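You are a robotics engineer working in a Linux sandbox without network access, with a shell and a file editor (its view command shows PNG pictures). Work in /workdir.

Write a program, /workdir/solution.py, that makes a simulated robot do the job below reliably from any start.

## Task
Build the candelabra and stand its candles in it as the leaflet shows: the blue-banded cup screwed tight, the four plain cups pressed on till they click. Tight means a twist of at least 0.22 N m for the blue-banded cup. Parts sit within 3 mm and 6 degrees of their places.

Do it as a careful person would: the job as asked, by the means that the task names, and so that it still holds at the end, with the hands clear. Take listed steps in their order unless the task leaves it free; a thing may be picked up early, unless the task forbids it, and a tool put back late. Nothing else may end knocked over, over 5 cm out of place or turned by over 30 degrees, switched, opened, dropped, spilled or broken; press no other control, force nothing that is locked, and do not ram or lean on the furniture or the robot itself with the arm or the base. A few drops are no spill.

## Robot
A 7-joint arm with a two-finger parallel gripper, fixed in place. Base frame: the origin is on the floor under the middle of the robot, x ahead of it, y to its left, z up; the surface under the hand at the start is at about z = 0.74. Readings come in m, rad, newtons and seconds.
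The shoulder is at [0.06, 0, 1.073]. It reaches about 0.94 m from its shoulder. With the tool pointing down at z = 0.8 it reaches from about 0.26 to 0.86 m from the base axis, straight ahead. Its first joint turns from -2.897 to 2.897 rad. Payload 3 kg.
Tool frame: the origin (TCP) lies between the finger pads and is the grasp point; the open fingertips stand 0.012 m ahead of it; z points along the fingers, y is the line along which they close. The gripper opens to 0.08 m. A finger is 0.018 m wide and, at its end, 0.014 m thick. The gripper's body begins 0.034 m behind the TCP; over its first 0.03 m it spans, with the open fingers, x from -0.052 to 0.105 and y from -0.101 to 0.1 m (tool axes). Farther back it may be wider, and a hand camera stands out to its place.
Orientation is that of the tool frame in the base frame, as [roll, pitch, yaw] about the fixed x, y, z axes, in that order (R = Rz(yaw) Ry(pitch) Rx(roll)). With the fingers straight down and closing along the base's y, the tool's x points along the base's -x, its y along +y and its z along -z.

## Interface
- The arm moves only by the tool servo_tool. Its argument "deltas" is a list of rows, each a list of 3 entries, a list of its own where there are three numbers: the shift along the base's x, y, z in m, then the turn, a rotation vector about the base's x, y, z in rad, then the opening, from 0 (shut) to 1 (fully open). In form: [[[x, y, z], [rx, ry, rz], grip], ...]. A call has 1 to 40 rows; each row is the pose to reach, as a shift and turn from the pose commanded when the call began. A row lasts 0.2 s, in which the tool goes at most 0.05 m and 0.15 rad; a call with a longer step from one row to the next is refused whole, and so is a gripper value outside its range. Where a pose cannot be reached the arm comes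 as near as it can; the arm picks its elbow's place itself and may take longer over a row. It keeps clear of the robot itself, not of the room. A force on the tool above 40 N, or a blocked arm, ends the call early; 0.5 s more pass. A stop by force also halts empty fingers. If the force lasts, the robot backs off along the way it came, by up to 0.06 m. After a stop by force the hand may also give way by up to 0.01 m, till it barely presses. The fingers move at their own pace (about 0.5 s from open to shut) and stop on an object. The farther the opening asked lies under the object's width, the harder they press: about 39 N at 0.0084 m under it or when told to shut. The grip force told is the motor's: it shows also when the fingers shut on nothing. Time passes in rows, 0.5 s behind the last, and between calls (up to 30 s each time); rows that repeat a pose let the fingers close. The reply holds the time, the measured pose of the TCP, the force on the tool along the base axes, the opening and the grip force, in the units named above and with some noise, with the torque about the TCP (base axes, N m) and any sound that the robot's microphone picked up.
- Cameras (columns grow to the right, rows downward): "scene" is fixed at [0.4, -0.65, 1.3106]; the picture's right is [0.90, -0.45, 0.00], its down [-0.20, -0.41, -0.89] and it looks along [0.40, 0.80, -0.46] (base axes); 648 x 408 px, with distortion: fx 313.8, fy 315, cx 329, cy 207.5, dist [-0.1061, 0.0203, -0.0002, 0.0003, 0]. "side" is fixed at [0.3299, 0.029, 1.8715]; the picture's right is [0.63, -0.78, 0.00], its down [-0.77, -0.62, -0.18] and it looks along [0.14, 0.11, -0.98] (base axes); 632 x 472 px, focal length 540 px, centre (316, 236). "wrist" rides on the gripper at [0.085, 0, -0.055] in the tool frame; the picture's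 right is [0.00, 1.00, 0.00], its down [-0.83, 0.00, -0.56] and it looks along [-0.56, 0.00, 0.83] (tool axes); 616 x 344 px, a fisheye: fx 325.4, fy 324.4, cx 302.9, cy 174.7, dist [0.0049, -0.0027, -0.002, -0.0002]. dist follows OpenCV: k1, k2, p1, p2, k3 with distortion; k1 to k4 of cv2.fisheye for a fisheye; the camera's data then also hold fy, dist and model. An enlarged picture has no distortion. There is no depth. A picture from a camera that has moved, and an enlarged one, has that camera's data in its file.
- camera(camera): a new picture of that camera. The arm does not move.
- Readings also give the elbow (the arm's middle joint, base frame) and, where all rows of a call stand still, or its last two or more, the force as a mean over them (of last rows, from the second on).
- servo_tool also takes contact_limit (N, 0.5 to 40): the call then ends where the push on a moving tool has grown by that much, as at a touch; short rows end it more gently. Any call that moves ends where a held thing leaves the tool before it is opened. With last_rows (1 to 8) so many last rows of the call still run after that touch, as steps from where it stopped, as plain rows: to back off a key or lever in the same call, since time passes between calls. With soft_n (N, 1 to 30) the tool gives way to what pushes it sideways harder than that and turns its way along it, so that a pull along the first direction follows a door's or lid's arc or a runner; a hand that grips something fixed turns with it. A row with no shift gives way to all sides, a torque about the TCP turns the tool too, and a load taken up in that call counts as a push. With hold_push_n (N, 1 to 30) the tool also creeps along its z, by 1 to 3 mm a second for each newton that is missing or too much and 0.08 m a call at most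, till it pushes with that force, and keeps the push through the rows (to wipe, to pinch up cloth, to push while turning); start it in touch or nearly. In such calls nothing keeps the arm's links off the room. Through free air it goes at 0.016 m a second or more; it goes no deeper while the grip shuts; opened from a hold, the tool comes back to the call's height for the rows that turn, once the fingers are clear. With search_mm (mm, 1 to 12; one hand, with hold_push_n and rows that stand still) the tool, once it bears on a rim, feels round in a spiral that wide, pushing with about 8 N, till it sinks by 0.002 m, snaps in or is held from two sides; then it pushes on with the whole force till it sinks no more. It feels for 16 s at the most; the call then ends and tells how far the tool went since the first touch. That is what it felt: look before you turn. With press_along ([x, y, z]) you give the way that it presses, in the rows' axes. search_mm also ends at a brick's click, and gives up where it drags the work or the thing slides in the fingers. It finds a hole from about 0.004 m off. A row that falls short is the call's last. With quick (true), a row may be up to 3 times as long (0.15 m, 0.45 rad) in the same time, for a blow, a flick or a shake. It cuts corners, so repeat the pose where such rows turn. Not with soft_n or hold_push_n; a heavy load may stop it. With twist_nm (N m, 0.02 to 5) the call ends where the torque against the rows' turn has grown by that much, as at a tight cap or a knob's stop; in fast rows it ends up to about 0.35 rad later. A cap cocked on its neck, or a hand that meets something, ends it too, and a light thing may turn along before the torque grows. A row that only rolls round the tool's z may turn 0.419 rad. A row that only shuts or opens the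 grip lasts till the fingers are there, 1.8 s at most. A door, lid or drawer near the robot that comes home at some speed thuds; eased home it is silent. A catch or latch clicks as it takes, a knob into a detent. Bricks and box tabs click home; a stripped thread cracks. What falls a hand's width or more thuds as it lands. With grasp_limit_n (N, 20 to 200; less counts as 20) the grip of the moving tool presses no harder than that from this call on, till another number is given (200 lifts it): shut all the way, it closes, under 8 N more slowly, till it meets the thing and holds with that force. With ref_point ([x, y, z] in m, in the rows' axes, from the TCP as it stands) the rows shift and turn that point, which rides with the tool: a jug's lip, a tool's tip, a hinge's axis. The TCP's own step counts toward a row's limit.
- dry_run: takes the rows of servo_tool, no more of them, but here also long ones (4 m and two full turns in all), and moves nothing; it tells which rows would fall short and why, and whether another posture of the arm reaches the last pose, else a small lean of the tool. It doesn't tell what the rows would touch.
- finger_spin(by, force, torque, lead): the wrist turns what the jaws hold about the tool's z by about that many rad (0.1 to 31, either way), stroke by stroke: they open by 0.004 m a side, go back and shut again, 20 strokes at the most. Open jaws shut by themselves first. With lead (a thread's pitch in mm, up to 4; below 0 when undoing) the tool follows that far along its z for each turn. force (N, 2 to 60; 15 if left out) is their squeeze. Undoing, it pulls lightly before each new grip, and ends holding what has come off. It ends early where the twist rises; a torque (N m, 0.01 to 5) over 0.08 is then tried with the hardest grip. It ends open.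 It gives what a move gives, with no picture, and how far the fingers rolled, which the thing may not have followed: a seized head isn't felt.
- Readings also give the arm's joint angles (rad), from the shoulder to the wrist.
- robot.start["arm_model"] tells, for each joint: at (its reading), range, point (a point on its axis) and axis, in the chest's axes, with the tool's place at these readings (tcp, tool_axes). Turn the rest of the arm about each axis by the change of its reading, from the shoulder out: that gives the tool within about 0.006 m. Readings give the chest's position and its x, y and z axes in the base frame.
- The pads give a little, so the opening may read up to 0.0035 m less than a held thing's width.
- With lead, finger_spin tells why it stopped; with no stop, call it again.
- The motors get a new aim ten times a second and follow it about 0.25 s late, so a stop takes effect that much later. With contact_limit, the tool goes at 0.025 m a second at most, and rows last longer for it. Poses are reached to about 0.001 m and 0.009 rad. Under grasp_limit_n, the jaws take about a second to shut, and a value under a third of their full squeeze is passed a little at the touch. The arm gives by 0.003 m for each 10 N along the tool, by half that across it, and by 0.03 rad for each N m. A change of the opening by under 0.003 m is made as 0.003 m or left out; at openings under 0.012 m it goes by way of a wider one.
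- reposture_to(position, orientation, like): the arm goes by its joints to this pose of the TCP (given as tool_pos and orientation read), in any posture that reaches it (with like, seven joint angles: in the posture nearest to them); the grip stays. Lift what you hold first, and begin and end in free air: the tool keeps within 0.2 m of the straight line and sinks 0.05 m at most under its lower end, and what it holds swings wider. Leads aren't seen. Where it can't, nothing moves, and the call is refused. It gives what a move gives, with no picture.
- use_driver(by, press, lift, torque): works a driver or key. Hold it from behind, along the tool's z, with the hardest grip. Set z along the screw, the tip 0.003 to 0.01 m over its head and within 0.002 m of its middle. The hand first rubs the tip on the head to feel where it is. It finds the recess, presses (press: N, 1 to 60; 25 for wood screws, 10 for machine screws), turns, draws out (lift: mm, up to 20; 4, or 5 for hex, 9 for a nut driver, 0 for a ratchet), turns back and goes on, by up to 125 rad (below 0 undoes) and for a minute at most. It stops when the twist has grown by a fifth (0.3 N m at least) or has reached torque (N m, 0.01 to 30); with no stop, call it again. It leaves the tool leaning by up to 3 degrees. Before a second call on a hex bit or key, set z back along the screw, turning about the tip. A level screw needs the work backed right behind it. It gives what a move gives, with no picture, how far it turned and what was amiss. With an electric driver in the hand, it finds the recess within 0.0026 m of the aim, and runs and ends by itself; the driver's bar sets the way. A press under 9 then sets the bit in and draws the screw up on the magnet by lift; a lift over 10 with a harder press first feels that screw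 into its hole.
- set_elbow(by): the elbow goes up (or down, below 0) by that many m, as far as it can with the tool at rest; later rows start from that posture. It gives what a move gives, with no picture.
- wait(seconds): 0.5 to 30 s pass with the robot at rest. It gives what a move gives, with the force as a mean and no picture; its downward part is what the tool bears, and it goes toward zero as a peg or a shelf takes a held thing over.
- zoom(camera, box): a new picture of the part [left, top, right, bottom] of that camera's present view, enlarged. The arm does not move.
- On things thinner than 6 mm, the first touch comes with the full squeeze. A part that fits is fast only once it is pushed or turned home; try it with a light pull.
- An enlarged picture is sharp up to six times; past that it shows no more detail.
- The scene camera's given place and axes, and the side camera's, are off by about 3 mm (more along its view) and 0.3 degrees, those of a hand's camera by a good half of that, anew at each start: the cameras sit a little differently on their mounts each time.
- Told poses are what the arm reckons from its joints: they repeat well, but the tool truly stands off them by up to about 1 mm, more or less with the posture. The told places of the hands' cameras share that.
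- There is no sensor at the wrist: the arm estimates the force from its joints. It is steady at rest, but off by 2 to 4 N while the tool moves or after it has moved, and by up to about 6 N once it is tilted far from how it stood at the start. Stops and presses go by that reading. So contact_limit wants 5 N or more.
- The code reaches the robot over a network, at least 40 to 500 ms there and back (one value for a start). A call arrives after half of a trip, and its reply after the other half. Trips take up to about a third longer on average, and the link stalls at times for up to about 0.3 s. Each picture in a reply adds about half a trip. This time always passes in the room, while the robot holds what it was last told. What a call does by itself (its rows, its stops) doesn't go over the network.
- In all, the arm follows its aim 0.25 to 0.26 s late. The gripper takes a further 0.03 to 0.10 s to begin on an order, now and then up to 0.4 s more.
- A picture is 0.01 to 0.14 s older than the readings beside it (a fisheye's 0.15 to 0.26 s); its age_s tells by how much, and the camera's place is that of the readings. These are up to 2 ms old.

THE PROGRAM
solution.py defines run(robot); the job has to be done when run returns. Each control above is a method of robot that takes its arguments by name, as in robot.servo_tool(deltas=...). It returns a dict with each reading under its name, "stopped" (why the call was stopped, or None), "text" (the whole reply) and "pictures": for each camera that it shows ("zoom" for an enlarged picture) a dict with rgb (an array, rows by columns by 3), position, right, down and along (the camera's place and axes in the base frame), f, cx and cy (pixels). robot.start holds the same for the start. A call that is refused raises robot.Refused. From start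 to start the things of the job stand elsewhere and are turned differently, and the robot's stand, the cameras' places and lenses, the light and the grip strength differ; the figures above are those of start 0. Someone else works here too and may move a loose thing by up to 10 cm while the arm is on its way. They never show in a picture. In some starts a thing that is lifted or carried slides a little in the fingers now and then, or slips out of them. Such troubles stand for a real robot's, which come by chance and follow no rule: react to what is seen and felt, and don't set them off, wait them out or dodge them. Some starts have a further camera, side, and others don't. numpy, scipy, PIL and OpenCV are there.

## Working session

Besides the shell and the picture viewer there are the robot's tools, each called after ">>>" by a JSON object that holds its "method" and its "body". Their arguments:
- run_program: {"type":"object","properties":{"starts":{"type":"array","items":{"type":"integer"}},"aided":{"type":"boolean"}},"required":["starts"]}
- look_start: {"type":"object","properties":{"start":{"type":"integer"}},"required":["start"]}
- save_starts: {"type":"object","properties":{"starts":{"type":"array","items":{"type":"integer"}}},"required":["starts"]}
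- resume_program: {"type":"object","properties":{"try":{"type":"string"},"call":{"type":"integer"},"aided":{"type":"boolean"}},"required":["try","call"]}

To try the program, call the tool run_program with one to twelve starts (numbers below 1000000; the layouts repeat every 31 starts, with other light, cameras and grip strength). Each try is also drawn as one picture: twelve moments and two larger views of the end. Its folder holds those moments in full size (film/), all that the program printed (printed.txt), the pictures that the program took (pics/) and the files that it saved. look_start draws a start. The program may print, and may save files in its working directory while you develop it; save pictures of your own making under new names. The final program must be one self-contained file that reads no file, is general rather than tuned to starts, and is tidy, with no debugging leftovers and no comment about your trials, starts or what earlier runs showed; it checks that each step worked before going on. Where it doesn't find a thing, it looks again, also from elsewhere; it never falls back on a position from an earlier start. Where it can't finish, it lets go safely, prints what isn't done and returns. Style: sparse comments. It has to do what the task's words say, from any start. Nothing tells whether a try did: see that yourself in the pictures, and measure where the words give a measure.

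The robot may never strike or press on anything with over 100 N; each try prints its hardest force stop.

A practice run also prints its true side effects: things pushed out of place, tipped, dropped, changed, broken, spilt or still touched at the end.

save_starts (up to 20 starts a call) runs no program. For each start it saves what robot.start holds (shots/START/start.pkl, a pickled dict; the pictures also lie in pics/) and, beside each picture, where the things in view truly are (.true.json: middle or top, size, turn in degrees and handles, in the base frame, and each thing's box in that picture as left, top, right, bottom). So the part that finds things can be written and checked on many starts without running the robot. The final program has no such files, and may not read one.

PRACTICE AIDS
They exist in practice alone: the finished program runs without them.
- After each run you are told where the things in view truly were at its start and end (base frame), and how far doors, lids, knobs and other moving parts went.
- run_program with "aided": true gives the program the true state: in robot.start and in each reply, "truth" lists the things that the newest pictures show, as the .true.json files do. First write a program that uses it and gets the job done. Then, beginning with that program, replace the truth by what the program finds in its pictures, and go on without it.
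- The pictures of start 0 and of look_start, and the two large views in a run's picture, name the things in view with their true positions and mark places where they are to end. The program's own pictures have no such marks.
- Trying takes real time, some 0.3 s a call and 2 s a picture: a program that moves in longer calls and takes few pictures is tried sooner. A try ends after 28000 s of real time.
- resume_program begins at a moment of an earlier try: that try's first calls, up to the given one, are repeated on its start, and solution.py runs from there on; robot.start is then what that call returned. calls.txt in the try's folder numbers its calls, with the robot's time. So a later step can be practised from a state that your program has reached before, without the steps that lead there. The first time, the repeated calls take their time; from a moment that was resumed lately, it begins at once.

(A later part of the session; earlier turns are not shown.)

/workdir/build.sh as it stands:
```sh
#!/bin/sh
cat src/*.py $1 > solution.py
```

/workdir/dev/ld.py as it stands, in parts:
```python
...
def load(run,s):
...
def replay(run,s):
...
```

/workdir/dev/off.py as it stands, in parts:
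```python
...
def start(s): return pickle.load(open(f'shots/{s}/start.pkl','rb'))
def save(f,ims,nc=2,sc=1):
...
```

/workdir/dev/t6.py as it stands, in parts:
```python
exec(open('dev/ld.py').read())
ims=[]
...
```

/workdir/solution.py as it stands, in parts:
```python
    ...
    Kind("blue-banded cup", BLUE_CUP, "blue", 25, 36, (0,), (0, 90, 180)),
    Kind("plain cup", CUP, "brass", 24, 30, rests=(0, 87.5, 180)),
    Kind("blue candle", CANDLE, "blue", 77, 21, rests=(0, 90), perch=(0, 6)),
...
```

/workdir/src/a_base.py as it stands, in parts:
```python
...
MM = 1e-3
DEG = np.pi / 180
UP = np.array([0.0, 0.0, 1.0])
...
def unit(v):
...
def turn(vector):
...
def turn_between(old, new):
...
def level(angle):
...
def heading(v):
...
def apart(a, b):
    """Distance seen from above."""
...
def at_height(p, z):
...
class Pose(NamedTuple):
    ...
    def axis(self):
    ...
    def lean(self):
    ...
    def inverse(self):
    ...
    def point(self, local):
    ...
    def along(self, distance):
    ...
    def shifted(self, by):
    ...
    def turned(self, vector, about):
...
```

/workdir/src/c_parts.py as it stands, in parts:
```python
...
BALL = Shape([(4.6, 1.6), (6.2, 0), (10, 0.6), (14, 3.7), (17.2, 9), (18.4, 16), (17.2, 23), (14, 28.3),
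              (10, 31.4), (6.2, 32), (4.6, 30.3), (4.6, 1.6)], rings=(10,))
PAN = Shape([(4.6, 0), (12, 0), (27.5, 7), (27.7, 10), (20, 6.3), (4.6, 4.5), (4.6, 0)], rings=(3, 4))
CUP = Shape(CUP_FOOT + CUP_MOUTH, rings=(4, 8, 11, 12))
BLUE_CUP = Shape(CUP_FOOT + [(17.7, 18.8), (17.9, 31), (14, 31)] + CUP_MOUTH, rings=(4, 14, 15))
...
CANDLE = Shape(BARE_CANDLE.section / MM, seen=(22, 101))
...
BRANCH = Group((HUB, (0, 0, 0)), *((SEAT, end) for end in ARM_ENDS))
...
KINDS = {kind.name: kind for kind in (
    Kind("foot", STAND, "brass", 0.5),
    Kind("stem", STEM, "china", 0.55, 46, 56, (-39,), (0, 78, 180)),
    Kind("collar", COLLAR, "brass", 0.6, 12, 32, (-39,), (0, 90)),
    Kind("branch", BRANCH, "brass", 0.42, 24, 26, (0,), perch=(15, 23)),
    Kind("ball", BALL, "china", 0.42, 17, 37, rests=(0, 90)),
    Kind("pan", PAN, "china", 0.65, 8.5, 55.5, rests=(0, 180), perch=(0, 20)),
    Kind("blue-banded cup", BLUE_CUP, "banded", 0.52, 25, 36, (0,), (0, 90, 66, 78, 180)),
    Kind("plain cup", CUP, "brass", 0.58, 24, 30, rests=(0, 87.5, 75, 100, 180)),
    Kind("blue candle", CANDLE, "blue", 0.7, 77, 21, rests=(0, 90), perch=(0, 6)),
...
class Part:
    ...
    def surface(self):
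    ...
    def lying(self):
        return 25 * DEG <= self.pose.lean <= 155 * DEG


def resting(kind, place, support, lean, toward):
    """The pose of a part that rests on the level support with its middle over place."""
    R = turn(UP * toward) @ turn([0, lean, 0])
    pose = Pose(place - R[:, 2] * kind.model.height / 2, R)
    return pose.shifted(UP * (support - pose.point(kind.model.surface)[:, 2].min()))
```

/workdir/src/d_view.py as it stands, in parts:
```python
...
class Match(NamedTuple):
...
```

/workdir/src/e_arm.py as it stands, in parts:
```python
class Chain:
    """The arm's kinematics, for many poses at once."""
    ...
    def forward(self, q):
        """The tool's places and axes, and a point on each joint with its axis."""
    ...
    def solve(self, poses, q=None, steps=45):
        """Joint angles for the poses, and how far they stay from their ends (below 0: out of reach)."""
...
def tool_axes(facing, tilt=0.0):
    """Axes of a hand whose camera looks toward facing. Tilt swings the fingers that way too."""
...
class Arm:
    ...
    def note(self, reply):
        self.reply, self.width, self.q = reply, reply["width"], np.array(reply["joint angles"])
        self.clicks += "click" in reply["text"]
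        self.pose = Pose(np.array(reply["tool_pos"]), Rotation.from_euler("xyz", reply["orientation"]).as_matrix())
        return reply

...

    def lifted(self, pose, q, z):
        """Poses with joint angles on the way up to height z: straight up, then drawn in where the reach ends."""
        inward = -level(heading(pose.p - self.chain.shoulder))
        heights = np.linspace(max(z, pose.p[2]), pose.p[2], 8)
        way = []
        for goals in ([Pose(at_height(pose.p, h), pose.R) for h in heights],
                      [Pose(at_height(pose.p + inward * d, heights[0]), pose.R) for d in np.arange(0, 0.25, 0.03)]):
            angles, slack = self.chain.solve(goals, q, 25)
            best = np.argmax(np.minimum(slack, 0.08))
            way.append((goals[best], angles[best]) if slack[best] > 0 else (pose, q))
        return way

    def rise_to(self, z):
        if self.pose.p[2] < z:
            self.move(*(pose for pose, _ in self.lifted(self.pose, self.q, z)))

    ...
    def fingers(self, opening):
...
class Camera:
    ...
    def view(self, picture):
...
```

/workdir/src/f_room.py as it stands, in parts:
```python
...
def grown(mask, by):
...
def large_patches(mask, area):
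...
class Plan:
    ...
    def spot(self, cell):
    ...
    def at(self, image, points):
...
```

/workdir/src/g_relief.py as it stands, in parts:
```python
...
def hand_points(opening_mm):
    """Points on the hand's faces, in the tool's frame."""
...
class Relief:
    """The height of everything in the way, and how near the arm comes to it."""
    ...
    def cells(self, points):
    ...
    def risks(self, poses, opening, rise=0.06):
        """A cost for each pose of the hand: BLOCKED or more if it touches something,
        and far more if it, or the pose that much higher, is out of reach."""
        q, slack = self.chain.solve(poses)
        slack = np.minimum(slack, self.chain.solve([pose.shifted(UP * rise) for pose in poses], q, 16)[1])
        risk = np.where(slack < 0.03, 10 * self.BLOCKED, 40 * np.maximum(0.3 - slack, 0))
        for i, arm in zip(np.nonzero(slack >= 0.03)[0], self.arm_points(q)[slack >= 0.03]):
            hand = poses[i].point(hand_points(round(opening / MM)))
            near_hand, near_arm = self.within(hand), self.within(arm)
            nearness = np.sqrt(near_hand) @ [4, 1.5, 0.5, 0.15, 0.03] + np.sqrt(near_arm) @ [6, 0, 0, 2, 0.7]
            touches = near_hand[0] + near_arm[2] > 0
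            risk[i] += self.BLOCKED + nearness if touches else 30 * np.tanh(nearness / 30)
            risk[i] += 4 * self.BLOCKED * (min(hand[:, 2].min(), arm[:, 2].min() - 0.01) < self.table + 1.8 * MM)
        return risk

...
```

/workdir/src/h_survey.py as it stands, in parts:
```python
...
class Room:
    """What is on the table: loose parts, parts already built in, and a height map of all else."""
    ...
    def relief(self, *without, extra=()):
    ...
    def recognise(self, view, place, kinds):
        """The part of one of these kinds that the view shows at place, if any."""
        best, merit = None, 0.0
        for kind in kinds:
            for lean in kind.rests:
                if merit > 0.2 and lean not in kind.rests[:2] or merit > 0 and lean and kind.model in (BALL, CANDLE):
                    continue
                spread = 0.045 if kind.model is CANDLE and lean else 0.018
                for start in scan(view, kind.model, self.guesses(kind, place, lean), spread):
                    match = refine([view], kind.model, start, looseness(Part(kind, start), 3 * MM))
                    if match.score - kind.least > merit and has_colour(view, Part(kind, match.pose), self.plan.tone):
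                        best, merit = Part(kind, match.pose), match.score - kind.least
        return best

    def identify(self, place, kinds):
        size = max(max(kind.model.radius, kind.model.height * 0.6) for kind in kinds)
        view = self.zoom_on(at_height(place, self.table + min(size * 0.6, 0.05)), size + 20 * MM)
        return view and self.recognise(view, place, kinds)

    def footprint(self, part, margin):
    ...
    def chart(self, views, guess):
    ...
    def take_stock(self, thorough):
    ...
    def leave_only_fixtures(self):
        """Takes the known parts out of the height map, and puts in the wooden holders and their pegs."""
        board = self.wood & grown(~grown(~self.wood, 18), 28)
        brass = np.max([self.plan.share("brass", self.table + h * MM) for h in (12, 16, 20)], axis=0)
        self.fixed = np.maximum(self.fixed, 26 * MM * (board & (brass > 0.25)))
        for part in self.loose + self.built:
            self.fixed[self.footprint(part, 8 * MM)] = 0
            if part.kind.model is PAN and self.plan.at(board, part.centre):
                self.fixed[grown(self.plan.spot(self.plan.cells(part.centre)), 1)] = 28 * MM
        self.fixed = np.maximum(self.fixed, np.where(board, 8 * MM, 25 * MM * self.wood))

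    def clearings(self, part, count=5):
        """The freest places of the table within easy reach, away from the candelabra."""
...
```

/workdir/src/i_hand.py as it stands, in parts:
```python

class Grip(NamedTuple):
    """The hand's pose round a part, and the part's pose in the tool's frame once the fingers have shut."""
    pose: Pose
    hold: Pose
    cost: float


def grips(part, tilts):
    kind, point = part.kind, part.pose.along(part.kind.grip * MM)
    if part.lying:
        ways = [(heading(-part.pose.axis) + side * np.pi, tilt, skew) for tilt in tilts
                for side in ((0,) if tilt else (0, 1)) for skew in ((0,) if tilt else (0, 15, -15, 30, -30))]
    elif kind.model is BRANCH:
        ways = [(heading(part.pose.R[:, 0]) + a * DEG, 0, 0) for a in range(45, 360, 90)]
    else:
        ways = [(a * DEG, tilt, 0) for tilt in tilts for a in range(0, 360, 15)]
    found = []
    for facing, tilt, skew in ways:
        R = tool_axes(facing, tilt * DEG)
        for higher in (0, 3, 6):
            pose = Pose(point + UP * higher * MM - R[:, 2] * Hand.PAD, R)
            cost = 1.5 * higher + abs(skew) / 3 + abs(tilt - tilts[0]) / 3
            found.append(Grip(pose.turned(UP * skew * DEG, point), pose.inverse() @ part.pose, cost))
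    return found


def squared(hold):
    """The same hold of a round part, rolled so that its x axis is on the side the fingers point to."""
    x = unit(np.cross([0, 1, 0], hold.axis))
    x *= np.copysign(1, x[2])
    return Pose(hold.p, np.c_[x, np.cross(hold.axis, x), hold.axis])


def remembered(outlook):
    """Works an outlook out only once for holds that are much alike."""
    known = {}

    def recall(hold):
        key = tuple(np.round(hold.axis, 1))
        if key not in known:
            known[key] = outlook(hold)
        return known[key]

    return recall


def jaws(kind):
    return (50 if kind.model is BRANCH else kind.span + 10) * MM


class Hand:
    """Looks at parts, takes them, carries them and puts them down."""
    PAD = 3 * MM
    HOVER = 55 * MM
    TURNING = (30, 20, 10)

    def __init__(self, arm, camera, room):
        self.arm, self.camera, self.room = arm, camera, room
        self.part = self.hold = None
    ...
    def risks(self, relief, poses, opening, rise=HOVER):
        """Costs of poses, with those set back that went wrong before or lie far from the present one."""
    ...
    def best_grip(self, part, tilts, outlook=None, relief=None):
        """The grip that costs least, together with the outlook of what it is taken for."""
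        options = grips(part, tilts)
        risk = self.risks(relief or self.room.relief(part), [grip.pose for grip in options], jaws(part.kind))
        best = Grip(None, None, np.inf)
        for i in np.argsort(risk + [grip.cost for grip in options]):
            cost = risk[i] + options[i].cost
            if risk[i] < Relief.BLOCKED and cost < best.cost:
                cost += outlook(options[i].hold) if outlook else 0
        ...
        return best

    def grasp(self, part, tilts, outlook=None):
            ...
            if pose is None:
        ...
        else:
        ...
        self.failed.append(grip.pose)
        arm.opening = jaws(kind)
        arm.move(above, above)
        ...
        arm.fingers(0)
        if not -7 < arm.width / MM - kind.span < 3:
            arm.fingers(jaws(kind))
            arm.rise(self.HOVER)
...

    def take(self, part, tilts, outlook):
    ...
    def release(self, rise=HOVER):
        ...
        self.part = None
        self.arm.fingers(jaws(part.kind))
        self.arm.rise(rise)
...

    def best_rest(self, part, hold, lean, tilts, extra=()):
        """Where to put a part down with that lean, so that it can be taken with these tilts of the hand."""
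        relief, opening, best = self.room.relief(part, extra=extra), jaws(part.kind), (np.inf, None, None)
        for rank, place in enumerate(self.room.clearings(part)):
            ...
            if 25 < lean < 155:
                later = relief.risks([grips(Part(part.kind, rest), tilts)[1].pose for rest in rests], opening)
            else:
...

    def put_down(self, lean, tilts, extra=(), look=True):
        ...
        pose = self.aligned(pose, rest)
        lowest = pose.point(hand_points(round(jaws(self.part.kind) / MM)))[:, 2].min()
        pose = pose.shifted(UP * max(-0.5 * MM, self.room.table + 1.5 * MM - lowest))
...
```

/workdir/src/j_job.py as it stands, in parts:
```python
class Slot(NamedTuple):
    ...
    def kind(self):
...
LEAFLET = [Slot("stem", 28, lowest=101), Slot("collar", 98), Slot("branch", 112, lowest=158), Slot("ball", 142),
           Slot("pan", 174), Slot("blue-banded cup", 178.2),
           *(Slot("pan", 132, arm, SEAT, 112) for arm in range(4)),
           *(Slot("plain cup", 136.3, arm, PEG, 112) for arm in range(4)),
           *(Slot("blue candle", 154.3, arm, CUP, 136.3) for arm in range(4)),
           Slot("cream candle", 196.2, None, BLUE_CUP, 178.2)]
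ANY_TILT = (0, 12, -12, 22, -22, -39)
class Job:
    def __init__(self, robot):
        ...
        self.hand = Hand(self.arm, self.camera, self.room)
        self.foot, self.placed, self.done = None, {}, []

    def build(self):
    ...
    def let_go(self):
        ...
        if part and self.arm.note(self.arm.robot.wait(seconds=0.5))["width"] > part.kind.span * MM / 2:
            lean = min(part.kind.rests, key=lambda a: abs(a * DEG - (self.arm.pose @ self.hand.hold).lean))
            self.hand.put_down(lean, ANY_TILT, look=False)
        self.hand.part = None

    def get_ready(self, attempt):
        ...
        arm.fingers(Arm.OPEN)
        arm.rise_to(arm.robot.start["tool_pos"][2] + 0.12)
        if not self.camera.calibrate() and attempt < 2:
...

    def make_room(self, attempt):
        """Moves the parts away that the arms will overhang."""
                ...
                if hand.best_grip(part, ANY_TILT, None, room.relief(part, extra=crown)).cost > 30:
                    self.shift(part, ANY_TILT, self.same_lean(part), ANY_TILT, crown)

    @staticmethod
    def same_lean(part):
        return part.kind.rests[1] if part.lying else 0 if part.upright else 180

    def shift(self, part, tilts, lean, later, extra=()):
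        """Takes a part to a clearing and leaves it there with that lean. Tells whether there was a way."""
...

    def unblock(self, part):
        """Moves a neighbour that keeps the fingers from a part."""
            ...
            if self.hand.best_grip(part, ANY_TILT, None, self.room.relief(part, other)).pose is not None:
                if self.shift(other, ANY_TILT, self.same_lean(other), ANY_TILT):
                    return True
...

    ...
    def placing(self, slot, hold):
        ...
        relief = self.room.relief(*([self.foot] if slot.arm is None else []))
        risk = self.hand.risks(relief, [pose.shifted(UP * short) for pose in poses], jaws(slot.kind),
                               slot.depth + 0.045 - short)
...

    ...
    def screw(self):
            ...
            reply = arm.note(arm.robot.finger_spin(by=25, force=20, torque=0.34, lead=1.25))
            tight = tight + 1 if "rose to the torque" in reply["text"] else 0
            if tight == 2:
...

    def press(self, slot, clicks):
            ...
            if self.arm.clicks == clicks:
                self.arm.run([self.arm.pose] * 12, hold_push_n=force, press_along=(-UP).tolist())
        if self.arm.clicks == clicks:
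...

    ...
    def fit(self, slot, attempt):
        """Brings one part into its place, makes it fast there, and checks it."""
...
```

```bash
cd /workdir
cat > dev/state.py <<'E'


import pickle as _pk
def _names():
    g={('g',k):v for k,v in globals().items() if isinstance(v,(type,Shape,Group)) and getattr(v,'__module__','')==Pose.__module__}
    g.update({('k',k):v for k,v in KINDS.items()})
    return g
def dump_state(obj,path,robot=None):
    ids={id(v):k for k,v in _names().items()}
    class P(_pk.Pickler):
        def persistent_id(self,o):
            if o is robot and robot is not None: return ('robot','')
            if type(o).__name__=='function' and '<locals>' in o.__qualname__: return ('none','')
            if isinstance(o,list) and o and isinstance(o[0],tuple) and len(o[0])==2 and isinstance(o[0][1],dict) and 'grain' in o[0][1]: return ('none','')
            if isinstance(o,dict) and 'pictures' in o and 'text' in o: return ('none','')
            return ids.get(id(o))
    with open(path,'wb') as f: P(f).dump(obj)
def load_state(path,robot=None):
    g=_names(); g[('robot','')]=robot; g[('none','')]=None
    class U(_pk.Unpickler):
        def persistent_load(self,k): return g[tuple(k)]
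    with open(path,'rb') as f: return U(f).load()
E
mkdir -p dev/cache; cat > dev/mkroom.py <<'E'
exec(open('dev/ld.py').read()); exec(open('dev/state.py').read())
for s in map(int,sys.argv[2:]):
    arm,cam,vs,zs=replay(sys.argv[1],s); room=Room(arm,cam); room.table=.74; room.chart(vs,.74)
    def zoom_on(point,radius):
        off=[np.linalg.norm(np.cross(point-v.eye,v.camera.axis)) for v in zs]
        return zs[np.argmin(off)] if min(off)<.02 else None
    room.zoom_on=zoom_on; room.take_stock(False); del room.zoom_on; room.arm=room.camera=None
    from collections import Counter
    print(s,dict(Counter(p.kind.name for p in room.loose))); dump_state(room,f'dev/cache/room_{s}.pkl')
E
(python dev/mkroom.py 025 0 1 & python dev/mkroom.py 025 2 3; wait)
cat > dev/fake.py <<'E'
exec(open('dev/ld.py').read()); exec(open('dev/state.py').read())
class Fake:
    Refused=KeyError
    def __init__(s,st):
        s.start=st; s.ch=Chain(st); s.q=np.array(st['joint angles']); s.w=.08; s.t=0; s.calls=0
        s.pose=Pose(np.array(st['tool_pos']),Rotation.from_euler('xyz',st['orientation']).as_matrix()); s.span=0
    def reply(s,text=''):
        s.calls+=1
        return {'tool_pos':s.pose.p,'orientation':Rotation.from_matrix(s.pose.R).as_euler('xyz'),'width':s.w,'joint angles':s.q,'stopped':None,'text':text}
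    def servo_tool(s,deltas,**o):
        p0=s.pose; last=p0; text='click' if 'hold_push_n' in o else ''
        for d,r,g in deltas:
            p=Pose(p0.p+d,turn(r)@p0.R)
            assert np.linalg.norm(p.p-last.p)<.05 and np.linalg.norm(turn_between(last.R,p.R))<.15
            last=p; s.t+=.2
        for d,r,g in deltas[::-4][::-1]:
            p=Pose(p0.p+d,turn(r)@p0.R); q,sl=s.ch.solve([p],s.q,14); s.q=q[0]
            if np.linalg.norm(s.ch.forward(q)[0][0]-p.p)>.004: print('   !! unreachable',p.p,s.q)
        s.pose=last; s.w=g*.08 or s.span; return s.reply(text)
    def wait(s,seconds): return s.reply()
    def finger_spin(s,**k): return s.reply('rose to the torque')
for S in map(int,sys.argv[1:]):
    t0=time.time(); rb=Fake(start(S)); job=Job(rb); room=load_state(f'dev/cache/room_{S}.pkl'); room.arm,room.camera=job.arm,job.camera
    job.room=job.hand.room=room; hand=job.hand
    job.foot=[p for p in room.loose if p.kind.name=='foot'][0]; room.loose.remove(job.foot); room.built=[job.foot]
    job.arm.rise_to(1.15)
    hand.sight=lambda part,*a:part.pose; hand.review=lambda:None; job.camera.close=lambda *a:None
    locate=lambda v,m,poses,*a:Match(poses[0],1)
    def desc(p): return '(%d,%d,%d) f%d t%d'%(*(p.p*1e3-[0,0,740]),heading(-p.R[:,0])/DEG,np.arcsin(-p.R[2,0])/DEG)
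    g0=hand.grasp; r0=hand.release; b0=hand.best_grip; p0=job.placing; last={}
    def bg(*a): last['g']=b0(*a); return last['g']
    def grasp(part,*a):
        rb.span=part.kind.span*MM; g0(part,*a); print('%-7s lean%3d'%(part.kind.name[:7],part.pose.lean/DEG),desc(job.arm.pose),'c%.0f'%last['g'].cost,end=' -> ')
    def release(*a): print(desc(job.arm.pose),'[%.0fs]'%(time.time()-t0)); return r0(*a)
    hand.grasp=grasp; hand.release=release; hand.best_grip=bg
    c0=Relief.crowding; t1=hand.travel; cs=[]
    def crowding(self,*a): cs.append(c0(self,*a)); return cs[-1]
    def travel(goal):
        cs.clear(); t1(goal)
        if min(cs): print('{crowd %d}'%min(cs),end=' ')
    Relief.crowding=crowding; hand.travel=travel
    print('== start',S)
    try:
        job.make_room(0)
        for slot in LEAFLET: job.fit(slot,0)
    except Trouble as e: print('TROUBLE',e)
    Relief.crowding=c0
    print('sim %.0f calls %d'%(rb.t,rb.calls))
E
python dev/fake.py 0
```

```text
2 {'foot': 1, 'pan': 5, 'stem': 1, 'branch': 1, 'ball': 1, 'plain cup': 4, 'blue-banded cup': 1, 'collar': 1, 'blue candle': 4, 'cream candle': 1}
3 {'foot': 1, 'pan': 5, 'stem': 1, 'branch': 1, 'plain cup': 4, 'blue-banded cup': 1, 'ball': 1, 'blue candle': 4, 'collar': 1, 'cream candle': 1}
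0 {'foot': 1, 'pan': 5, 'stem': 1, 'branch': 1, 'blue-banded cup': 1, 'plain cup': 4, 'ball': 1, 'collar': 1, 'blue candle': 4, 'cream candle': 1}
1 {'foot': 1, 'pan': 5, 'stem': 1, 'branch': 1, 'plain cup': 4, 'blue-banded cup': 1, 'ball': 1, 'collar': 1, 'blue candle': 4, 'cream candle': 1}
== start 0
stem    lean  0 (680,-177,46) f14 t-38 c0 -> (508,229,101) f12 t-39 [4s]
collar  lean  0 (274,165,17) f119 t-38 c23 ->    !! unreachable [0.27 0.17 0.93] [ 0.97 -0.41  0.04  2.9  -0.67  1.08 -0.64]
(505,230,116) f117 t-39 [7s]
branch  lean  0 (582,12,38) f86 t0 c0 -> (506,228,158) f117 t0 [9s]
ball    lean  0 (427,93,20) f75 t0 c8 -> (506,228,160) f72 t0 [12s]
pan     lean  0 (323,365,29) f75 t0 c1 -> (506,228,183) f72 t0 [18s]
blue-ba lean  0 (243,596,28) f119 t0 c0 -> (506,228,204) f117 t0 [22s]
pan     lean  0 (261,427,29) f135 t0 c2 -> (533,312,141) f108 t0 [28s]
pan     lean  0 (176,403,29) f89 t0 c4 -> (422,255,141) f125 t0 [33s]
pan     lean  0 (238,342,29) f-105 t12 c6 -> (479,144,141) f109 t11 [37s]
pan     lean  0 (299,280,29) f-149 t12 c8 -> (590,202,141) f-159 t11 [41s]
plain c lean 87 (412,534,19) f-24 t29 c12 -> (664,-55,25) f-60 t-57 [50s]
plain c lean  0 (660,-48,27) f-60 t0 c1 -> (533,312,161) f-58 t0 [53s]
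plain c lean 87 (388,592,18) f-138 t29 c13 -> (468,620,25) f-160 t-57 [62s]
plain c lean  0 (476,623,27) f-165 t0 c1 -> (422,255,161) f-159 t0 [64s]
plain c lean 87 (129,343,16) f-104 t0 c24 -> (473,619,20) f-120 t0 [70s]
plain c lean 87 (472,618,17) f59 t29 c1 -> (473,624,25) f160 t-57 [73s]
plain c lean  0 (476,623,27) f165 t0 c1 -> (479,145,161) f-149 t0 [76s]
TROUBLE the plain cup cannot be gripped
sim 400 calls 214
```

```bash
cd /workdir && python - <<'E'
def sub(f,a,b):
    s=open(f).read(); assert a in s,(f,a); open(f,'w').write(s.replace(a,b,1))
def between(f,a,b,new):
    s=open(f).read(); i=s.index(a); j=s.index(b,i); open(f,'w').write(s[:i]+new+s[j:])
between('src/e_arm.py','    def lifted(','    def rise_to(','''    def lifted(self, pose, q, z):
        """Two poses with joint angles on the way up to height z: straight up, then in or out to stay in reach."""
        inward = -level(heading(pose.p - self.chain.shoulder))
        heights, offsets = np.linspace(max(z, pose.p[2]), pose.p[2], 8), sorted(np.arange(-4, 9) * 0.03, key=abs)
        way = [(pose, q)]
        for goals in ([Pose(at_height(pose.p, h), pose.R) for h in heights],
                      [Pose(at_height(pose.p + inward * d, heights[0]), pose.R) for d in offsets]):
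            angles, slack = self.chain.solve(goals, q, 25)
            best = np.argmax(np.minimum(slack, 0.08))
            way.append((goals[best], angles[best]) if slack[best] > 0 else way[-1])
        return way[1:]

''')
E
cat >> dev/fake.py <<'E'
    if os.environ.get('DBG'):
        for p in room.loose:
            if p.kind.name.endswith('cup'):
                print(p.kind.name,p.pose.p,p.pose.axis,apart(p.centre,job.foot.centre)); G=grips(p,ANY_TILT); print(room.relief(p).risks([g.pose for g in G],jaws(p.kind)).reshape(-1,3).round())
        im=col(np.maximum(room.relief().top,0))[::-1][250:800,400:950]; save('pics/plan.png',[im],1,2)
E
DBG=1 python dev/fake.py 0 | tail -22
```

```text
plain c lean  0 (476,623,27) f-165 t0 c1 -> (422,255,161) f-150 t0 [64s]
plain c lean 87 (129,343,16) f-104 t0 c24 -> (473,619,20) f-120 t0 [69s]
plain c lean 87 (472,618,17) f59 t29 c1 -> (473,624,25) f160 t-57 [72s]
plain c lean  0 (476,623,27) f165 t0 c1 -> (479,145,161) f-149 t0 [75s]
TROUBLE the plain cup cannot be gripped
sim 401 calls 214
plain cup [0.45 0.33 0.75] [0.88 0.47 0.04] 0.1197973112050413
[[390. 187. 185.]
 [403. 201. 198.]
 [371. 169. 166.]
 [417. 215. 213.]
 [389. 187. 186.]
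 [407. 204. 200.]
 [438. 234. 232.]
 [387. 184. 181.]
 [466. 263. 261.]
 [384. 182. 179.]
 [403. 199. 197.]
 [385. 180. 172.]
 [412. 408. 205.]
 [390. 384. 181.]
 [500. 500. 500.]]
```

View /workdir/pics/plan.png

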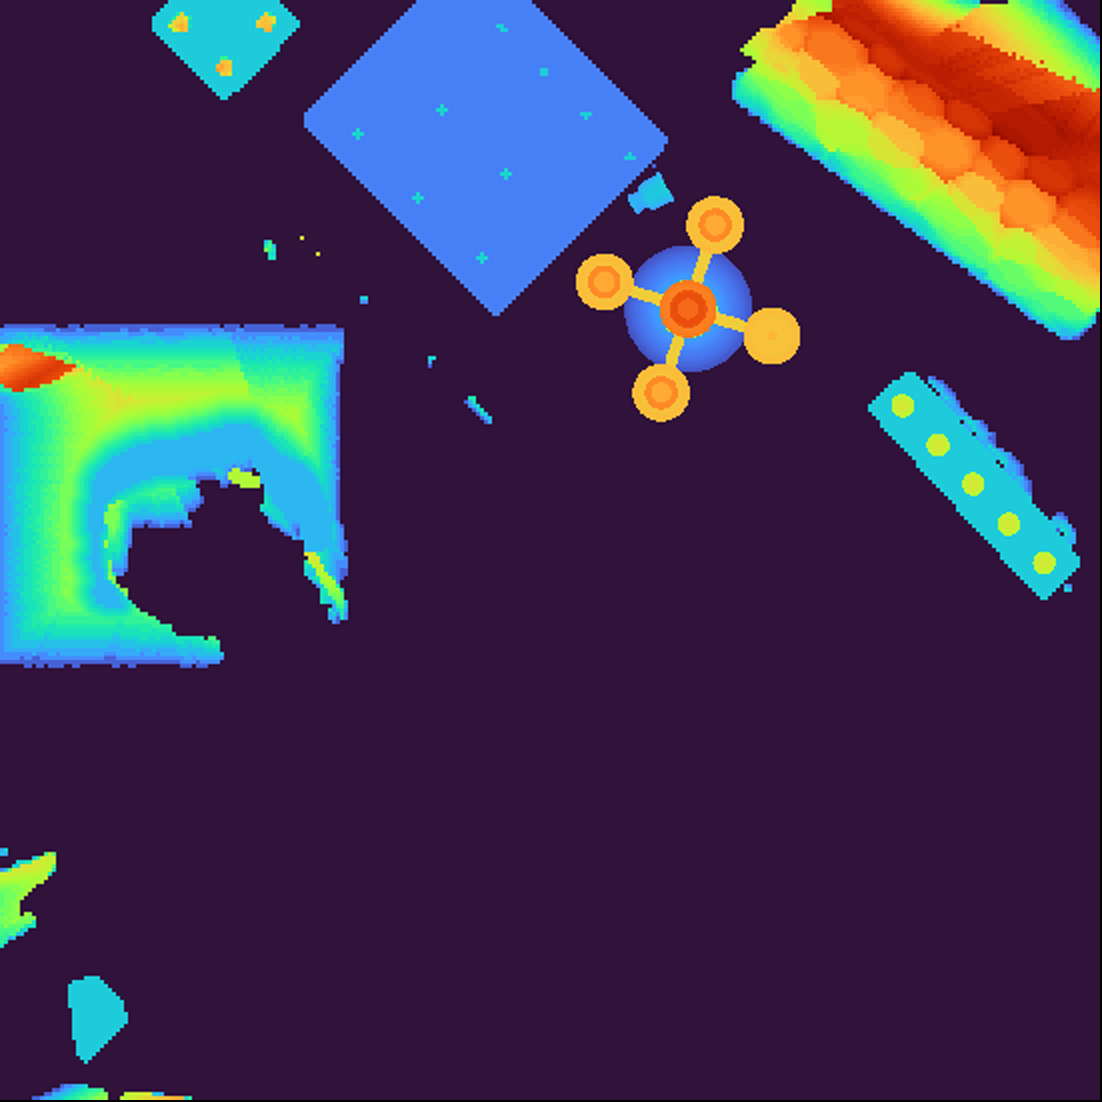

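```bash
cd /workdir && python - <<'E'
def sub(f,a,b):
    s=open(f).read(); assert a in s,(f,a); open(f,'w').write(s.replace(a,b,1))
sub('src/h_survey.py','''        self.fixed = np.maximum(self.fixed, 26 * MM * (board & (brass > 0.25)))
        for part in self.loose + self.built:
            self.fixed[self.footprint(part, 8 * MM)] = 0
            if part.kind.model is PAN and self.plan.at(board, part.centre):
                self.fixed[grown(self.plan.spot(self.plan.cells(part.centre)), 1)] = 28 * MM
        self.fixed = np.maximum(self.fixed, np.where(board, 8 * MM, 25 * MM * self.wood))''','''        pegs = board & (brass > 0.25)
        for part in self.loose + self.built:
            self.fixed[self.footprint(part, 8 * MM)] = 0
            pegs &= ~self.footprint(part, 4 * MM)
            if part.kind.model is PAN and self.plan.at(board, part.centre):
                pegs |= self.plan.spot(self.plan.cells(part.centre))
        self.fixed *= large_patches(self.fixed > 0, 12)
        self.fixed = np.maximum(self.fixed, np.select([grown(pegs, 1), board, self.wood], [26 * MM, 8 * MM, 25 * MM]))''')
E
(python dev/mkroom.py 025 0 1 & python dev/mkroom.py 025 2 3; wait) >/dev/null
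cat > dev/t7.py <<'E'
src=open('dev/fake.py').read(); exec(src[:src.index("    try:\n        job.make_room")])
p=min((p for p in room.loose if p.kind.name=='plain cup'),key=lambda p:apart(p.centre,job.foot.centre))
G=grips(p,ANY_TILT); print(room.relief(p).risks([g.pose for g in G],jaws(p.kind)).reshape(-1,3).round().T)
print(room.clearings(p)); print(hand.best_rest(p,G[1].hold,87.5,ANY_TILT))
E
python dev/t7.py 0
```

```text
== start 0
[[304. 303. 297. 297. 280. 304. 303. 297. 297. 280. 301. 303. 302. 304. 500.]
 [ 97.  96.  91.  91.  76.  98.  97.  91.  91.  76.  95.  96. 296. 298. 500.]
 [ 90.  89.  84.  83.  70.  90.  89.  85.  83.  70.  88.  90.  87.  90. 500.]]
[array([0.52, 0.59, 0.  ]), array([0.34, 0.69, 0.  ]), array([ 0.74, -0.08,  0.  ]), array([0.7 , 0.24, 0.  ]), array([ 0.72, -0.02,  0.  ])]
(np.float64(0.20850131539402647), Pose(p=array([0.52, 0.59, 0.76]), R=array([[-0.94,  0.34, -0.01],
       [ 0.34,  0.94,  0.  ],
       [ 0.01,  0.  , -1.  ]])), Pose(p=array([0.54, 0.59, 0.75]), R=array([[-0.04, -0.34, -0.94],
       [ 0.01, -0.94,  0.34],
       [-1.  ,  0.  ,  0.04]])))
```

```bash
cd /workdir && cat >> dev/t7.py <<'E'
rel=room.relief(p); ims=[]
for g in (G[2],G[8],G[11],G[14]):
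    im=col(np.maximum(rel.top,0)).copy(); H=g.pose.point(hand_points(40)); c=rel.cells(H); bad=H[:,2]<rel.maps[0][c]
    im[rel.cells(p.surface)]=(200,200,200); low=H[:,2]<.775; im[c[0][low],c[1][low]]=(255,255,255); im[c[0][bad],c[1][bad]]=(255,0,0)
    r,k=rel.cells(p.centre); ims.append(cv2.resize(im[r-65:r+65,k-65:k+65][::-1],None,fx=3,fy=3,interpolation=0))
save('pics/plan.png',ims,4)
E
python dev/t7.py 0 >/dev/null
```

```text
(no output)
```

View /workdir/pics/plan.png

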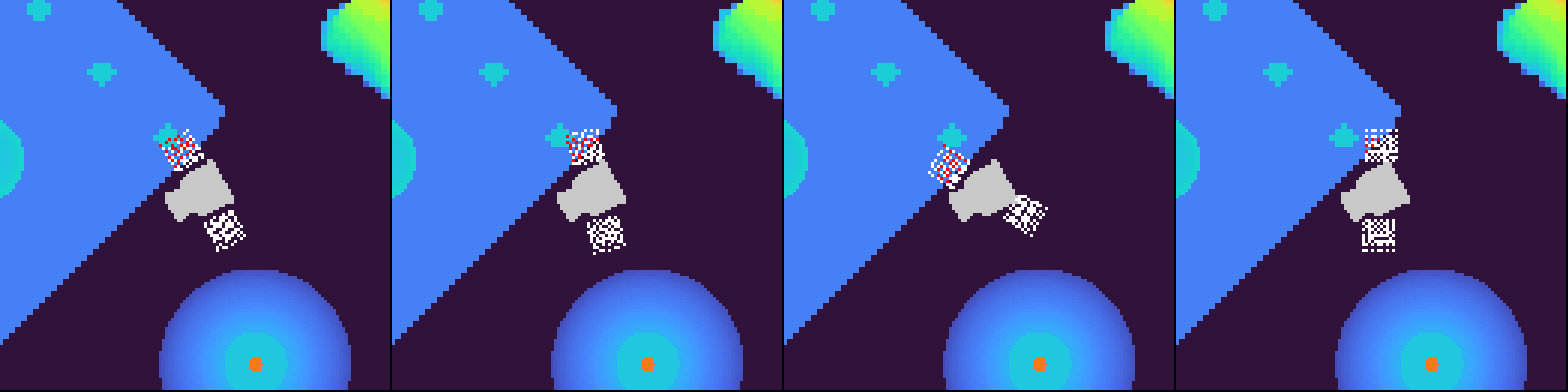

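```bash
cd /workdir && python - <<'E'
def sub(f,a,b,n=1):
    s=open(f).read(); assert a in s,(f,a); open(f,'w').write(s.replace(a,b,n))
def between(f,a,b,new):
    s=open(f).read(); i=s.index(a); j=s.index(b,i); open(f,'w').write(s[:i]+new+s[j:])
f='src/i_hand.py'
between(f,'class Grip(','def remembered(','''class Grip(NamedTuple):
    """The hand's pose and opening round a part, and the part's pose in the tool's frame once it is held."""
    pose: Pose = None
    opening: float = 0.0
    hold: Pose = None
    cost: float = np.inf


def girth(kind, hold):
    return kind.model.height if abs(hold.axis[1]) > 0.7 else kind.span * MM


def jaws(kind, hold):
    return girth(kind, hold) + (24 if kind.model is BRANCH else 10) * MM


def grips(part, tilts):
    """The ways to take a part with these tilts of the hand. A lying part may also be taken askew or by its ends."""
    kind, toward = part.kind, heading(-part.pose.axis)
    if part.lying:
        ways = [(toward, tilt, 0, kind.grip * MM) for tilt in tilts if tilt]
        for side in (0, np.pi) if 0 in tilts else ():
            ways += [(toward + side, 0, skew * DEG, kind.grip * MM) for skew in (0, 15, -15, 30, -30)]
            if kind.model in (CUP, BLUE_CUP) and abs(part.pose.axis[2]) < 0.3:
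                ways.append((toward + side + np.pi / 2, 0, 0, kind.model.height / 2))
    elif kind.model is BRANCH:
        ways = [(heading(part.pose.R[:, 0]) + a * DEG, 0, 0, kind.grip * MM) for a in range(45, 360, 90)]
    else:
        ways = [(a * DEG, tilt, 0, kind.grip * MM) for tilt in tilts for a in range(0, 360, 15)]
    found = []
    for facing, tilt, skew, height in ways:
        R, point = tool_axes(facing, tilt * DEG), part.pose.along(height)
        for higher in (0, 3, 6):
            pose = Pose(point + UP * higher * MM - R[:, 2] * Hand.PAD, R)
            hold = pose.inverse() @ part.pose
            cost = 1.5 * higher + 20 * abs(skew) + abs(tilt - tilts[0]) / 3 + 8 * abs(hold.axis[1])
            opening = min(Arm.OPEN, jaws(kind, hold) + 22 * MM * abs(skew))
            found.append(Grip(pose.turned(UP * skew, point), opening, hold, cost))
    return found


def squared(hold):
    """The same hold of a round part, rolled so that its x axis is on the side the fingers point to."""
    x = unit(np.cross(hold.axis, np.cross([1e-3, 0, 1], hold.axis)))
    return Pose(hold.p, np.c_[x, np.cross(hold.axis, x), hold.axis])


''')
between(f,'def jaws(kind):','class Hand:','')
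sub(f,'[grip.pose for grip in options], jaws(part.kind))','[g.pose for g in options], [g.opening for g in options])')
sub(f,'best = Grip(None, None, np.inf)','best = Grip()')
sub(f,'arm.opening = jaws(kind)','arm.opening = grip.opening')
sub(f,'if not -7 < arm.width / MM - kind.span < 3:','if not -7 * MM < arm.width - girth(kind, grip.hold) < 3 * MM:')
sub(f,'arm.fingers(jaws(kind))','arm.fingers(grip.opening)')
sub(f,'self.arm.fingers(jaws(part.kind))','self.arm.fingers(jaws(part.kind, self.hold))')
sub(f,'jaws(part.kind), (np.inf','jaws(part.kind, hold), (np.inf')
sub(f,'''later = relief.risks([grips(Part(part.kind, rest), tilts)[1].pose for rest in rests], opening)''','''after = [grips(Part(part.kind, rest), tilts[:1])[1] for rest in rests]
                later = relief.risks([grip.pose for grip in after], after[0].opening)''')
sub(f,'jaws(self.part.kind) / MM','jaws(self.part.kind, self.hold) / MM')
sub('src/j_job.py','jaws(slot.kind),','jaws(slot.kind, hold),')
sub('src/g_relief.py','hand_points(round(opening / MM))','hand_points(round(opening[i] / MM))')
sub('src/g_relief.py','''        q, slack = self.chain.solve(poses)
''','''        opening = np.broadcast_to(opening, len(poses))
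        q, slack = self.chain.solve(poses)
''')
sub('src/h_survey.py','''                        best, merit = Part(kind, match.pose), match.score - kind.least
        return best
''','''                        best, merit = Part(kind, match.pose), match.score - kind.least
        if best:
            ray = best.centre - view.eye
            sunk = self.table + (0 if best.lying else best.kind.perch[0] * 0) - best.surface[:, 2].min()
            best.pose = best.pose.shifted(ray / ray[2] * max(sunk, 0))
        return best
''')
sub('src/h_survey.py',' + (0 if best.lying else best.kind.perch[0] * 0)','')
E
sed -i 's/rb.span=part.kind.span\*MM; g0/rb.span=None; rb.kind=part.kind; rb.last=last; g0/; s/s.w=g\*.08 or s.span;/s.w=g*.08 or (s.w if s.shut else girth(s.kind,s.last["g"].hold)); s.shut=not g;/; s/s.span=0/s.shut=False/' dev/fake.py
(python dev/mkroom.py 025 0 1 & python dev/mkroom.py 025 2 3; wait) >/dev/null
(python dev/fake.py 0 1 > /tmp/a.txt & python dev/fake.py 2 3 > /tmp/b.txt; wait); cat /tmp/a.txt /tmp/b.txt | grep -v "^pan \|^branch\|^ball"
```

```text
== start 0
plain c lean 87 (466,340,17) f-61 t0 c15 -> (344,691,17) f-110 t0 [5s]
stem    lean  0 (676,-180,48) f-120 t-39 c0 -> (505,226,101) f-108 t-38 [8s]
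collar  lean  0 (274,164,17) f90 t-38 c13 -> (505,229,113) f87 t-39 [11s]
blue-ba lean  0 (243,596,28) f120 t0 c0 -> (505,228,204) f117 t0 [27s]
plain c lean 87 (350,689,17) f160 t30 c1 -> (658,-50,25) f-120 t-57 [56s]
plain c lean  0 (660,-48,27) f-105 t0 c1 -> (532,311,161) f-135 t0 [59s]
plain c lean 87 (412,533,17) f-24 t29 c5 -> (661,-50,25) f-60 t-57 [64s]
plain c lean  0 (660,-48,27) f-59 t0 c1 -> (421,255,161) f-56 t0 [68s]
plain c lean 87 (388,589,17) f-138 t29 c3 -> (473,623,25) f-160 t-57 [74s]
plain c lean  0 (476,623,27) f-165 t0 c1 -> (478,144,161) f-153 t0 [77s]
plain c lean 87 (129,342,17) f75 t-21 c9 -> (479,621,17) f140 t-21 [81s]
plain c lean 87 (481,619,17) f140 t30 c1 -> (473,624,25) f160 t-57 [85s]
plain c lean  0 (476,623,27) f165 t0 c1 -> (589,200,161) f164 t0 [88s]
blue ca lean  0 (827,13,86) f135 t0 c0 -> (532,311,232) f138 t0 [94s]
blue ca lean  0 (720,131,85) f135 t0 c0 -> (421,255,232) f140 t0 [100s]
blue ca lean  0 (791,53,86) f135 t0 c0 -> (478,144,232) f139 t0 [104s]
blue ca lean  0 (862,-24,85) f135 t-12 c4 -> (588,201,232) f140 t-12 [108s]
cream c lean  0 (756,92,86) f135 t0 c0 -> (505,228,274) f132 t0 [112s]
sim 610 calls 317
== start 1
plain c lean 87 (543,487,17) f51 t0 c11 -> (428,652,17) f30 t0 [5s]
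plain c lean 87 (544,366,17) f3 t0 c5 -> (311,704,17) f0 t0 [8s]
stem    lean  0 (797,-30,48) f89 t-39 c1 -> (455,300,101) f97 t-39 [17s]
collar  lean  0 (357,210,17) f15 t-39 c9 -> (457,298,113) f21 t-39 [21s]
blue-ba lean  0 (232,573,37) f14 t0 c1 -> (456,298,204) f21 t0 [37s]
plain c lean 87 (431,646,17) f120 t30 c8 -> (690,33,25) f140 t-57 [68s]
plain c lean  0 (692,32,27) f135 t0 c1 -> (543,285,161) f137 t0 [71s]
plain c lean 87 (310,704,20) f0 t20 c44 -> (693,26,36) f-80 t-67 [81s]
plain c lean  0 (692,32,27) f-75 t0 c1 -> (468,385,161) f-59 t0 [84s]
plain c lean 86 (308,604,23) f-53 t20 c39 -> (693,23,30) f-79 t-66 [93s]
plain c lean  0 (692,32,27) f-75 t0 c1 -> (369,310,161) f-41 t0 [96s]
TROUBLE the plain cup cannot be gripped
sim 432 calls 232
== start 2
plain c lean 87 (405,453,17) f83 t0 c1 -> (792,131,17) f99 t0 [4s]
stem    lean  0 (716,-8,48) f105 t-39 c1 -> (538,436,101) f102 t-38 [8s]
collar  lean  0 (384,382,17) f135 t-39 c7 -> (537,436,113) f132 t-39 [11s]
blue-ba lean 67 (332,593,31) f129 t0 c22 -> (627,149,20) f120 t22 [27s]
blue-ba lean 89 (627,149,20) f120 t30 c1 -> (621,157,26) f140 t-59 [30s]
blue-ba lean  0 (623,156,28) f135 t0 c1 -> (538,434,204) f128 t0 [32s]
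plain c lean 87 (793,129,17) f99 t29 c1 -> (657,124,25) f160 t-57 [57s]
plain c lean  0 (659,124,27) f165 t0 c1 -> (542,522,161) f130 t0 [60s]
plain c lean 87 (294,390,17) f121 t29 c1 -> (657,124,25) f160 t-57 [65s]
plain c lean  0 (659,124,27) f165 t0 c1 -> (450,439,161) f139 t0 [68s]
plain c lean 87 (181,722,23) f84 t19 c44 -> (651,127,36) f160 t-67 [78s]
plain c lean  0 (659,124,27) f165 t0 c1 -> (534,347,161) f132 t0 [81s]
plain c lean 87 (207,408,20) f86 t19 c44 -> (654,126,36) f160 t-67 [92s]
plain c lean  0 (659,124,27) f165 t0 c1 -> (626,430,161) f170 t0 [95s]
blue ca lean  0 (760,286,85) f150 t0 c0 -> (542,522,232) f152 t0 [101s]
blue ca lean  0 (673,346,85) f150 t0 c0 -> (450,439,232) f153 t0 [106s]
blue ca lean  0 (803,256,85) f150 t0 c1 -> (534,347,232) f156 t0 [111s]
blue ca lean  0 (846,226,85) f165 t-11 c4 -> (626,430,232) f172 t-11 [114s]
cream c lean  0 (716,316,86) f165 t0 c0 -> (538,434,274) f162 t0 [118s]
sim 568 calls 320
== start 3
plain c lean 87 (326,474,17) f-31 t0 c9 -> (587,16,17) f-29 t0 [3s]
plain c lean 87 (442,593,17) f11 t0 c9 -> (675,100,17) f10 t0 [7s]
stem    lean  0 (827,265,48) f-150 t-39 c2 -> (448,396,101) f-164 t-38 [16s]
collar  lean  0 (-2,514,17) f0 t-38 c11 -> (451,397,113) f0 t-38 [19s]
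blue-ba lean  0 (224,792,29) f45 t11 c5 -> (519,99,27) f41 t12 [38s]
blue-ba lean  0 (520,100,28) f44 t0 c0 -> (449,397,204) f38 t0 [40s]
plain c lean 87 (584,10,17) f59 t29 c1 -> (554,92,25) f0 t-57 [63s]
plain c lean  0 (551,92,27) f-14 t0 c1 -> (449,485,161) f-49 t0 [66s]
plain c lean 87 (677,93,17) f100 t30 c1 -> (591,90,25) f99 t-57 [71s]
plain c lean  0 (592,88,27) f105 t0 c1 -> (361,396,161) f131 t0 [74s]
plain c lean 87 (33,517,17) f-113 t29 c3 -> (590,85,25) f-120 t-57 [79s]
plain c lean  0 (592,88,27) f-90 t0 c1 -> (450,309,161) f-44 t0 [82s]
plain c lean 86 (160,692,27) f-164 t29 c14 -> (589,83,25) f-120 t-56 [86s]
plain c lean  0 (592,88,27) f-90 t0 c1 -> (537,397,161) f-139 t0 [89s]
blue ca lean  0 (689,243,86) f150 t0 c0 -> (449,485,232) f156 t0 [95s]
blue ca lean  0 (726,205,86) f150 t0 c0 -> (361,396,232) f142 t0 [100s]
blue ca lean  0 (764,168,85) f135 t0 c0 -> (450,309,232) f128 t0 [104s]
blue ca lean  0 (614,318,85) f119 t0 c0 -> (537,397,232) f114 t0 [108s]
cream c lean  0 (651,280,86) f119 t0 c0 -> (449,397,274) f120 t0 [111s]
sim 629 calls 335
```

```bash
cd /workdir && python - <<'E'
def sub(f,a,b,n=1):
    s=open(f).read(); assert a in s,(f,a); open(f,'w').write(s.replace(a,b,n))
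def between(f,a,b,new):
    s=open(f).read(); i=s.index(a); j=s.index(b,i); open(f,'w').write(s[:i]+new+s[j:])
f='src/j_job.py'
between(f,'    @staticmethod\n    def same_lean','    def unblock(','''    def shift(self, part, tilts, lean, later, extra=(), limit=np.inf):
        """Takes a part to a clearing and leaves it there with that lean. Tells whether there was a way."""
        outlook = remembered(lambda hold: self.hand.best_rest(part, hold, lean, later, extra)[0])
        if self.hand.best_grip(part, tilts, outlook).cost >= limit:
            return False
        self.hand.take(part, tilts, outlook)
        self.hand.put_down(lean, later, extra)
        return True

    def bring_on(self, part):
        """One move toward having a part upright and free to take. Tells whether there was one."""
        if part.upright:
            return self.shift(part, ANY_TILT, 0, part.kind.tilts)
        if not part.lying:
            return self.shift(part, Hand.TURNING, 90, Hand.TURNING)
        if part is not self.staged:
            if self.shift(part, Hand.TURNING, 0, part.kind.tilts, limit=20):
                return True
            if self.shift(part, ANY_TILT, part.rest, Hand.TURNING):
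                self.staged = part
                return True
        self.staged = None
        return self.shift(part, Hand.TURNING, 0, part.kind.tilts)

''')
sub(f,'self.same_lean(part)','part.rest'); sub(f,'self.same_lean(other)','other.rest')
sub(f,'self.foot, self.placed, self.done = None, {}, []','self.foot, self.staged, self.placed, self.done = None, None, {}, []')
sub(f,'''            lean = min(part.kind.rests, key=lambda a: abs(a * DEG - (self.arm.pose @ self.hand.hold).lean))
            self.hand.put_down(lean, ANY_TILT, look=False)''','''            part.pose = self.arm.pose @ self.hand.hold
            self.hand.put_down(part.rest, ANY_TILT, look=False)''')
sub('src/c_parts.py','''        return 25 * DEG <= self.pose.lean <= 155 * DEG
''','''        return 25 * DEG <= self.pose.lean <= 155 * DEG

    @property
    def rest(self):
        """The nearest lean at which it stays put on the table."""
        return min(self.kind.rests, key=lambda lean: abs(lean * DEG - self.pose.lean))
''')
sub('src/c_parts.py','(0, 90, 66, 78, 180)','(0, 66, 90, 180)')
sub('src/c_parts.py','(0, 87.5, 75, 100, 180)','(0, 87.5, 180)')
sub('src/h_survey.py','''            for lean in kind.rests:
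                if merit > 0.2 and lean not in kind.rests[:2] or merit > 0 and lean and kind.model in (BALL, CANDLE):
                    continue
''','''            for lean in kind.rests + (76, 100, 55, 115) * (kind.model in (CUP, BLUE_CUP)):
                if merit > 0.17 and lean not in kind.rests or merit > 0 and lean and kind.model in (BALL, CANDLE):
                    continue
''')
E
DBG=1 python dev/fake.py 1 | grep -v "^pan \|^branch\|^ball"
```

```text
== start 1
plain c lean 87 (543,487,17) f51 t0 c11 -> (428,652,17) f30 t0 [4s]
plain c lean 87 (544,366,17) f3 t0 c5 -> (311,704,17) f0 t0 [8s]
stem    lean  0 (797,-30,48) f89 t-39 c1 -> (455,300,101) f97 t-39 [17s]
collar  lean  0 (357,210,17) f15 t-39 c9 -> (457,298,113) f21 t-39 [20s]
blue-ba lean  0 (232,573,37) f14 t0 c1 -> (456,298,204) f21 t0 [36s]
plain c lean 87 (431,646,17) f120 t30 c8 -> (690,33,25) f140 t-57 [68s]
plain c lean  0 (692,32,27) f135 t0 c1 -> (543,285,161) f137 t0 [71s]
plain c lean 87 (311,704,17) f-180 t0 c0 -> (687,30,17) f-160 t0 [80s]
plain c lean 87 (685,29,17) f20 t30 c1 -> (691,34,25) f99 t-57 [84s]
plain c lean  0 (692,32,27) f104 t0 c1 -> (468,385,161) f125 t0 [87s]
plain c lean 86 (308,603,23) f126 t0 c10 -> (688,35,23) f140 t0 [95s]
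plain c lean 87 (687,36,17) f-40 t30 c1 -> (693,30,25) f-59 t-57 [98s]
plain c lean  0 (692,32,27) f-59 t0 c1 -> (369,310,161) f-40 t0 [101s]
TROUBLE the plain cup cannot be gripped
sim 471 calls 252
plain cup [0.18 0.62 0.75] [-0.4  -0.92  0.04] 0.41833768106883046Traceback (most recent call last):
  File "/workdir/dev/fake.py", line 52, in <module>
    print(p.kind.name,p.pose.p,p.pose.axis,apart(p.centre,job.foot.centre)); G=grips(p,ANY_TILT); print(room.relief(p).risks([g.pose for g in G],jaws(p.kind)).reshape(-1,3).round())
                                                                                                                                                 ~~~~^^^^^^^^
TypeError: jaws() missing 1 required positional argument: 'hold'
```

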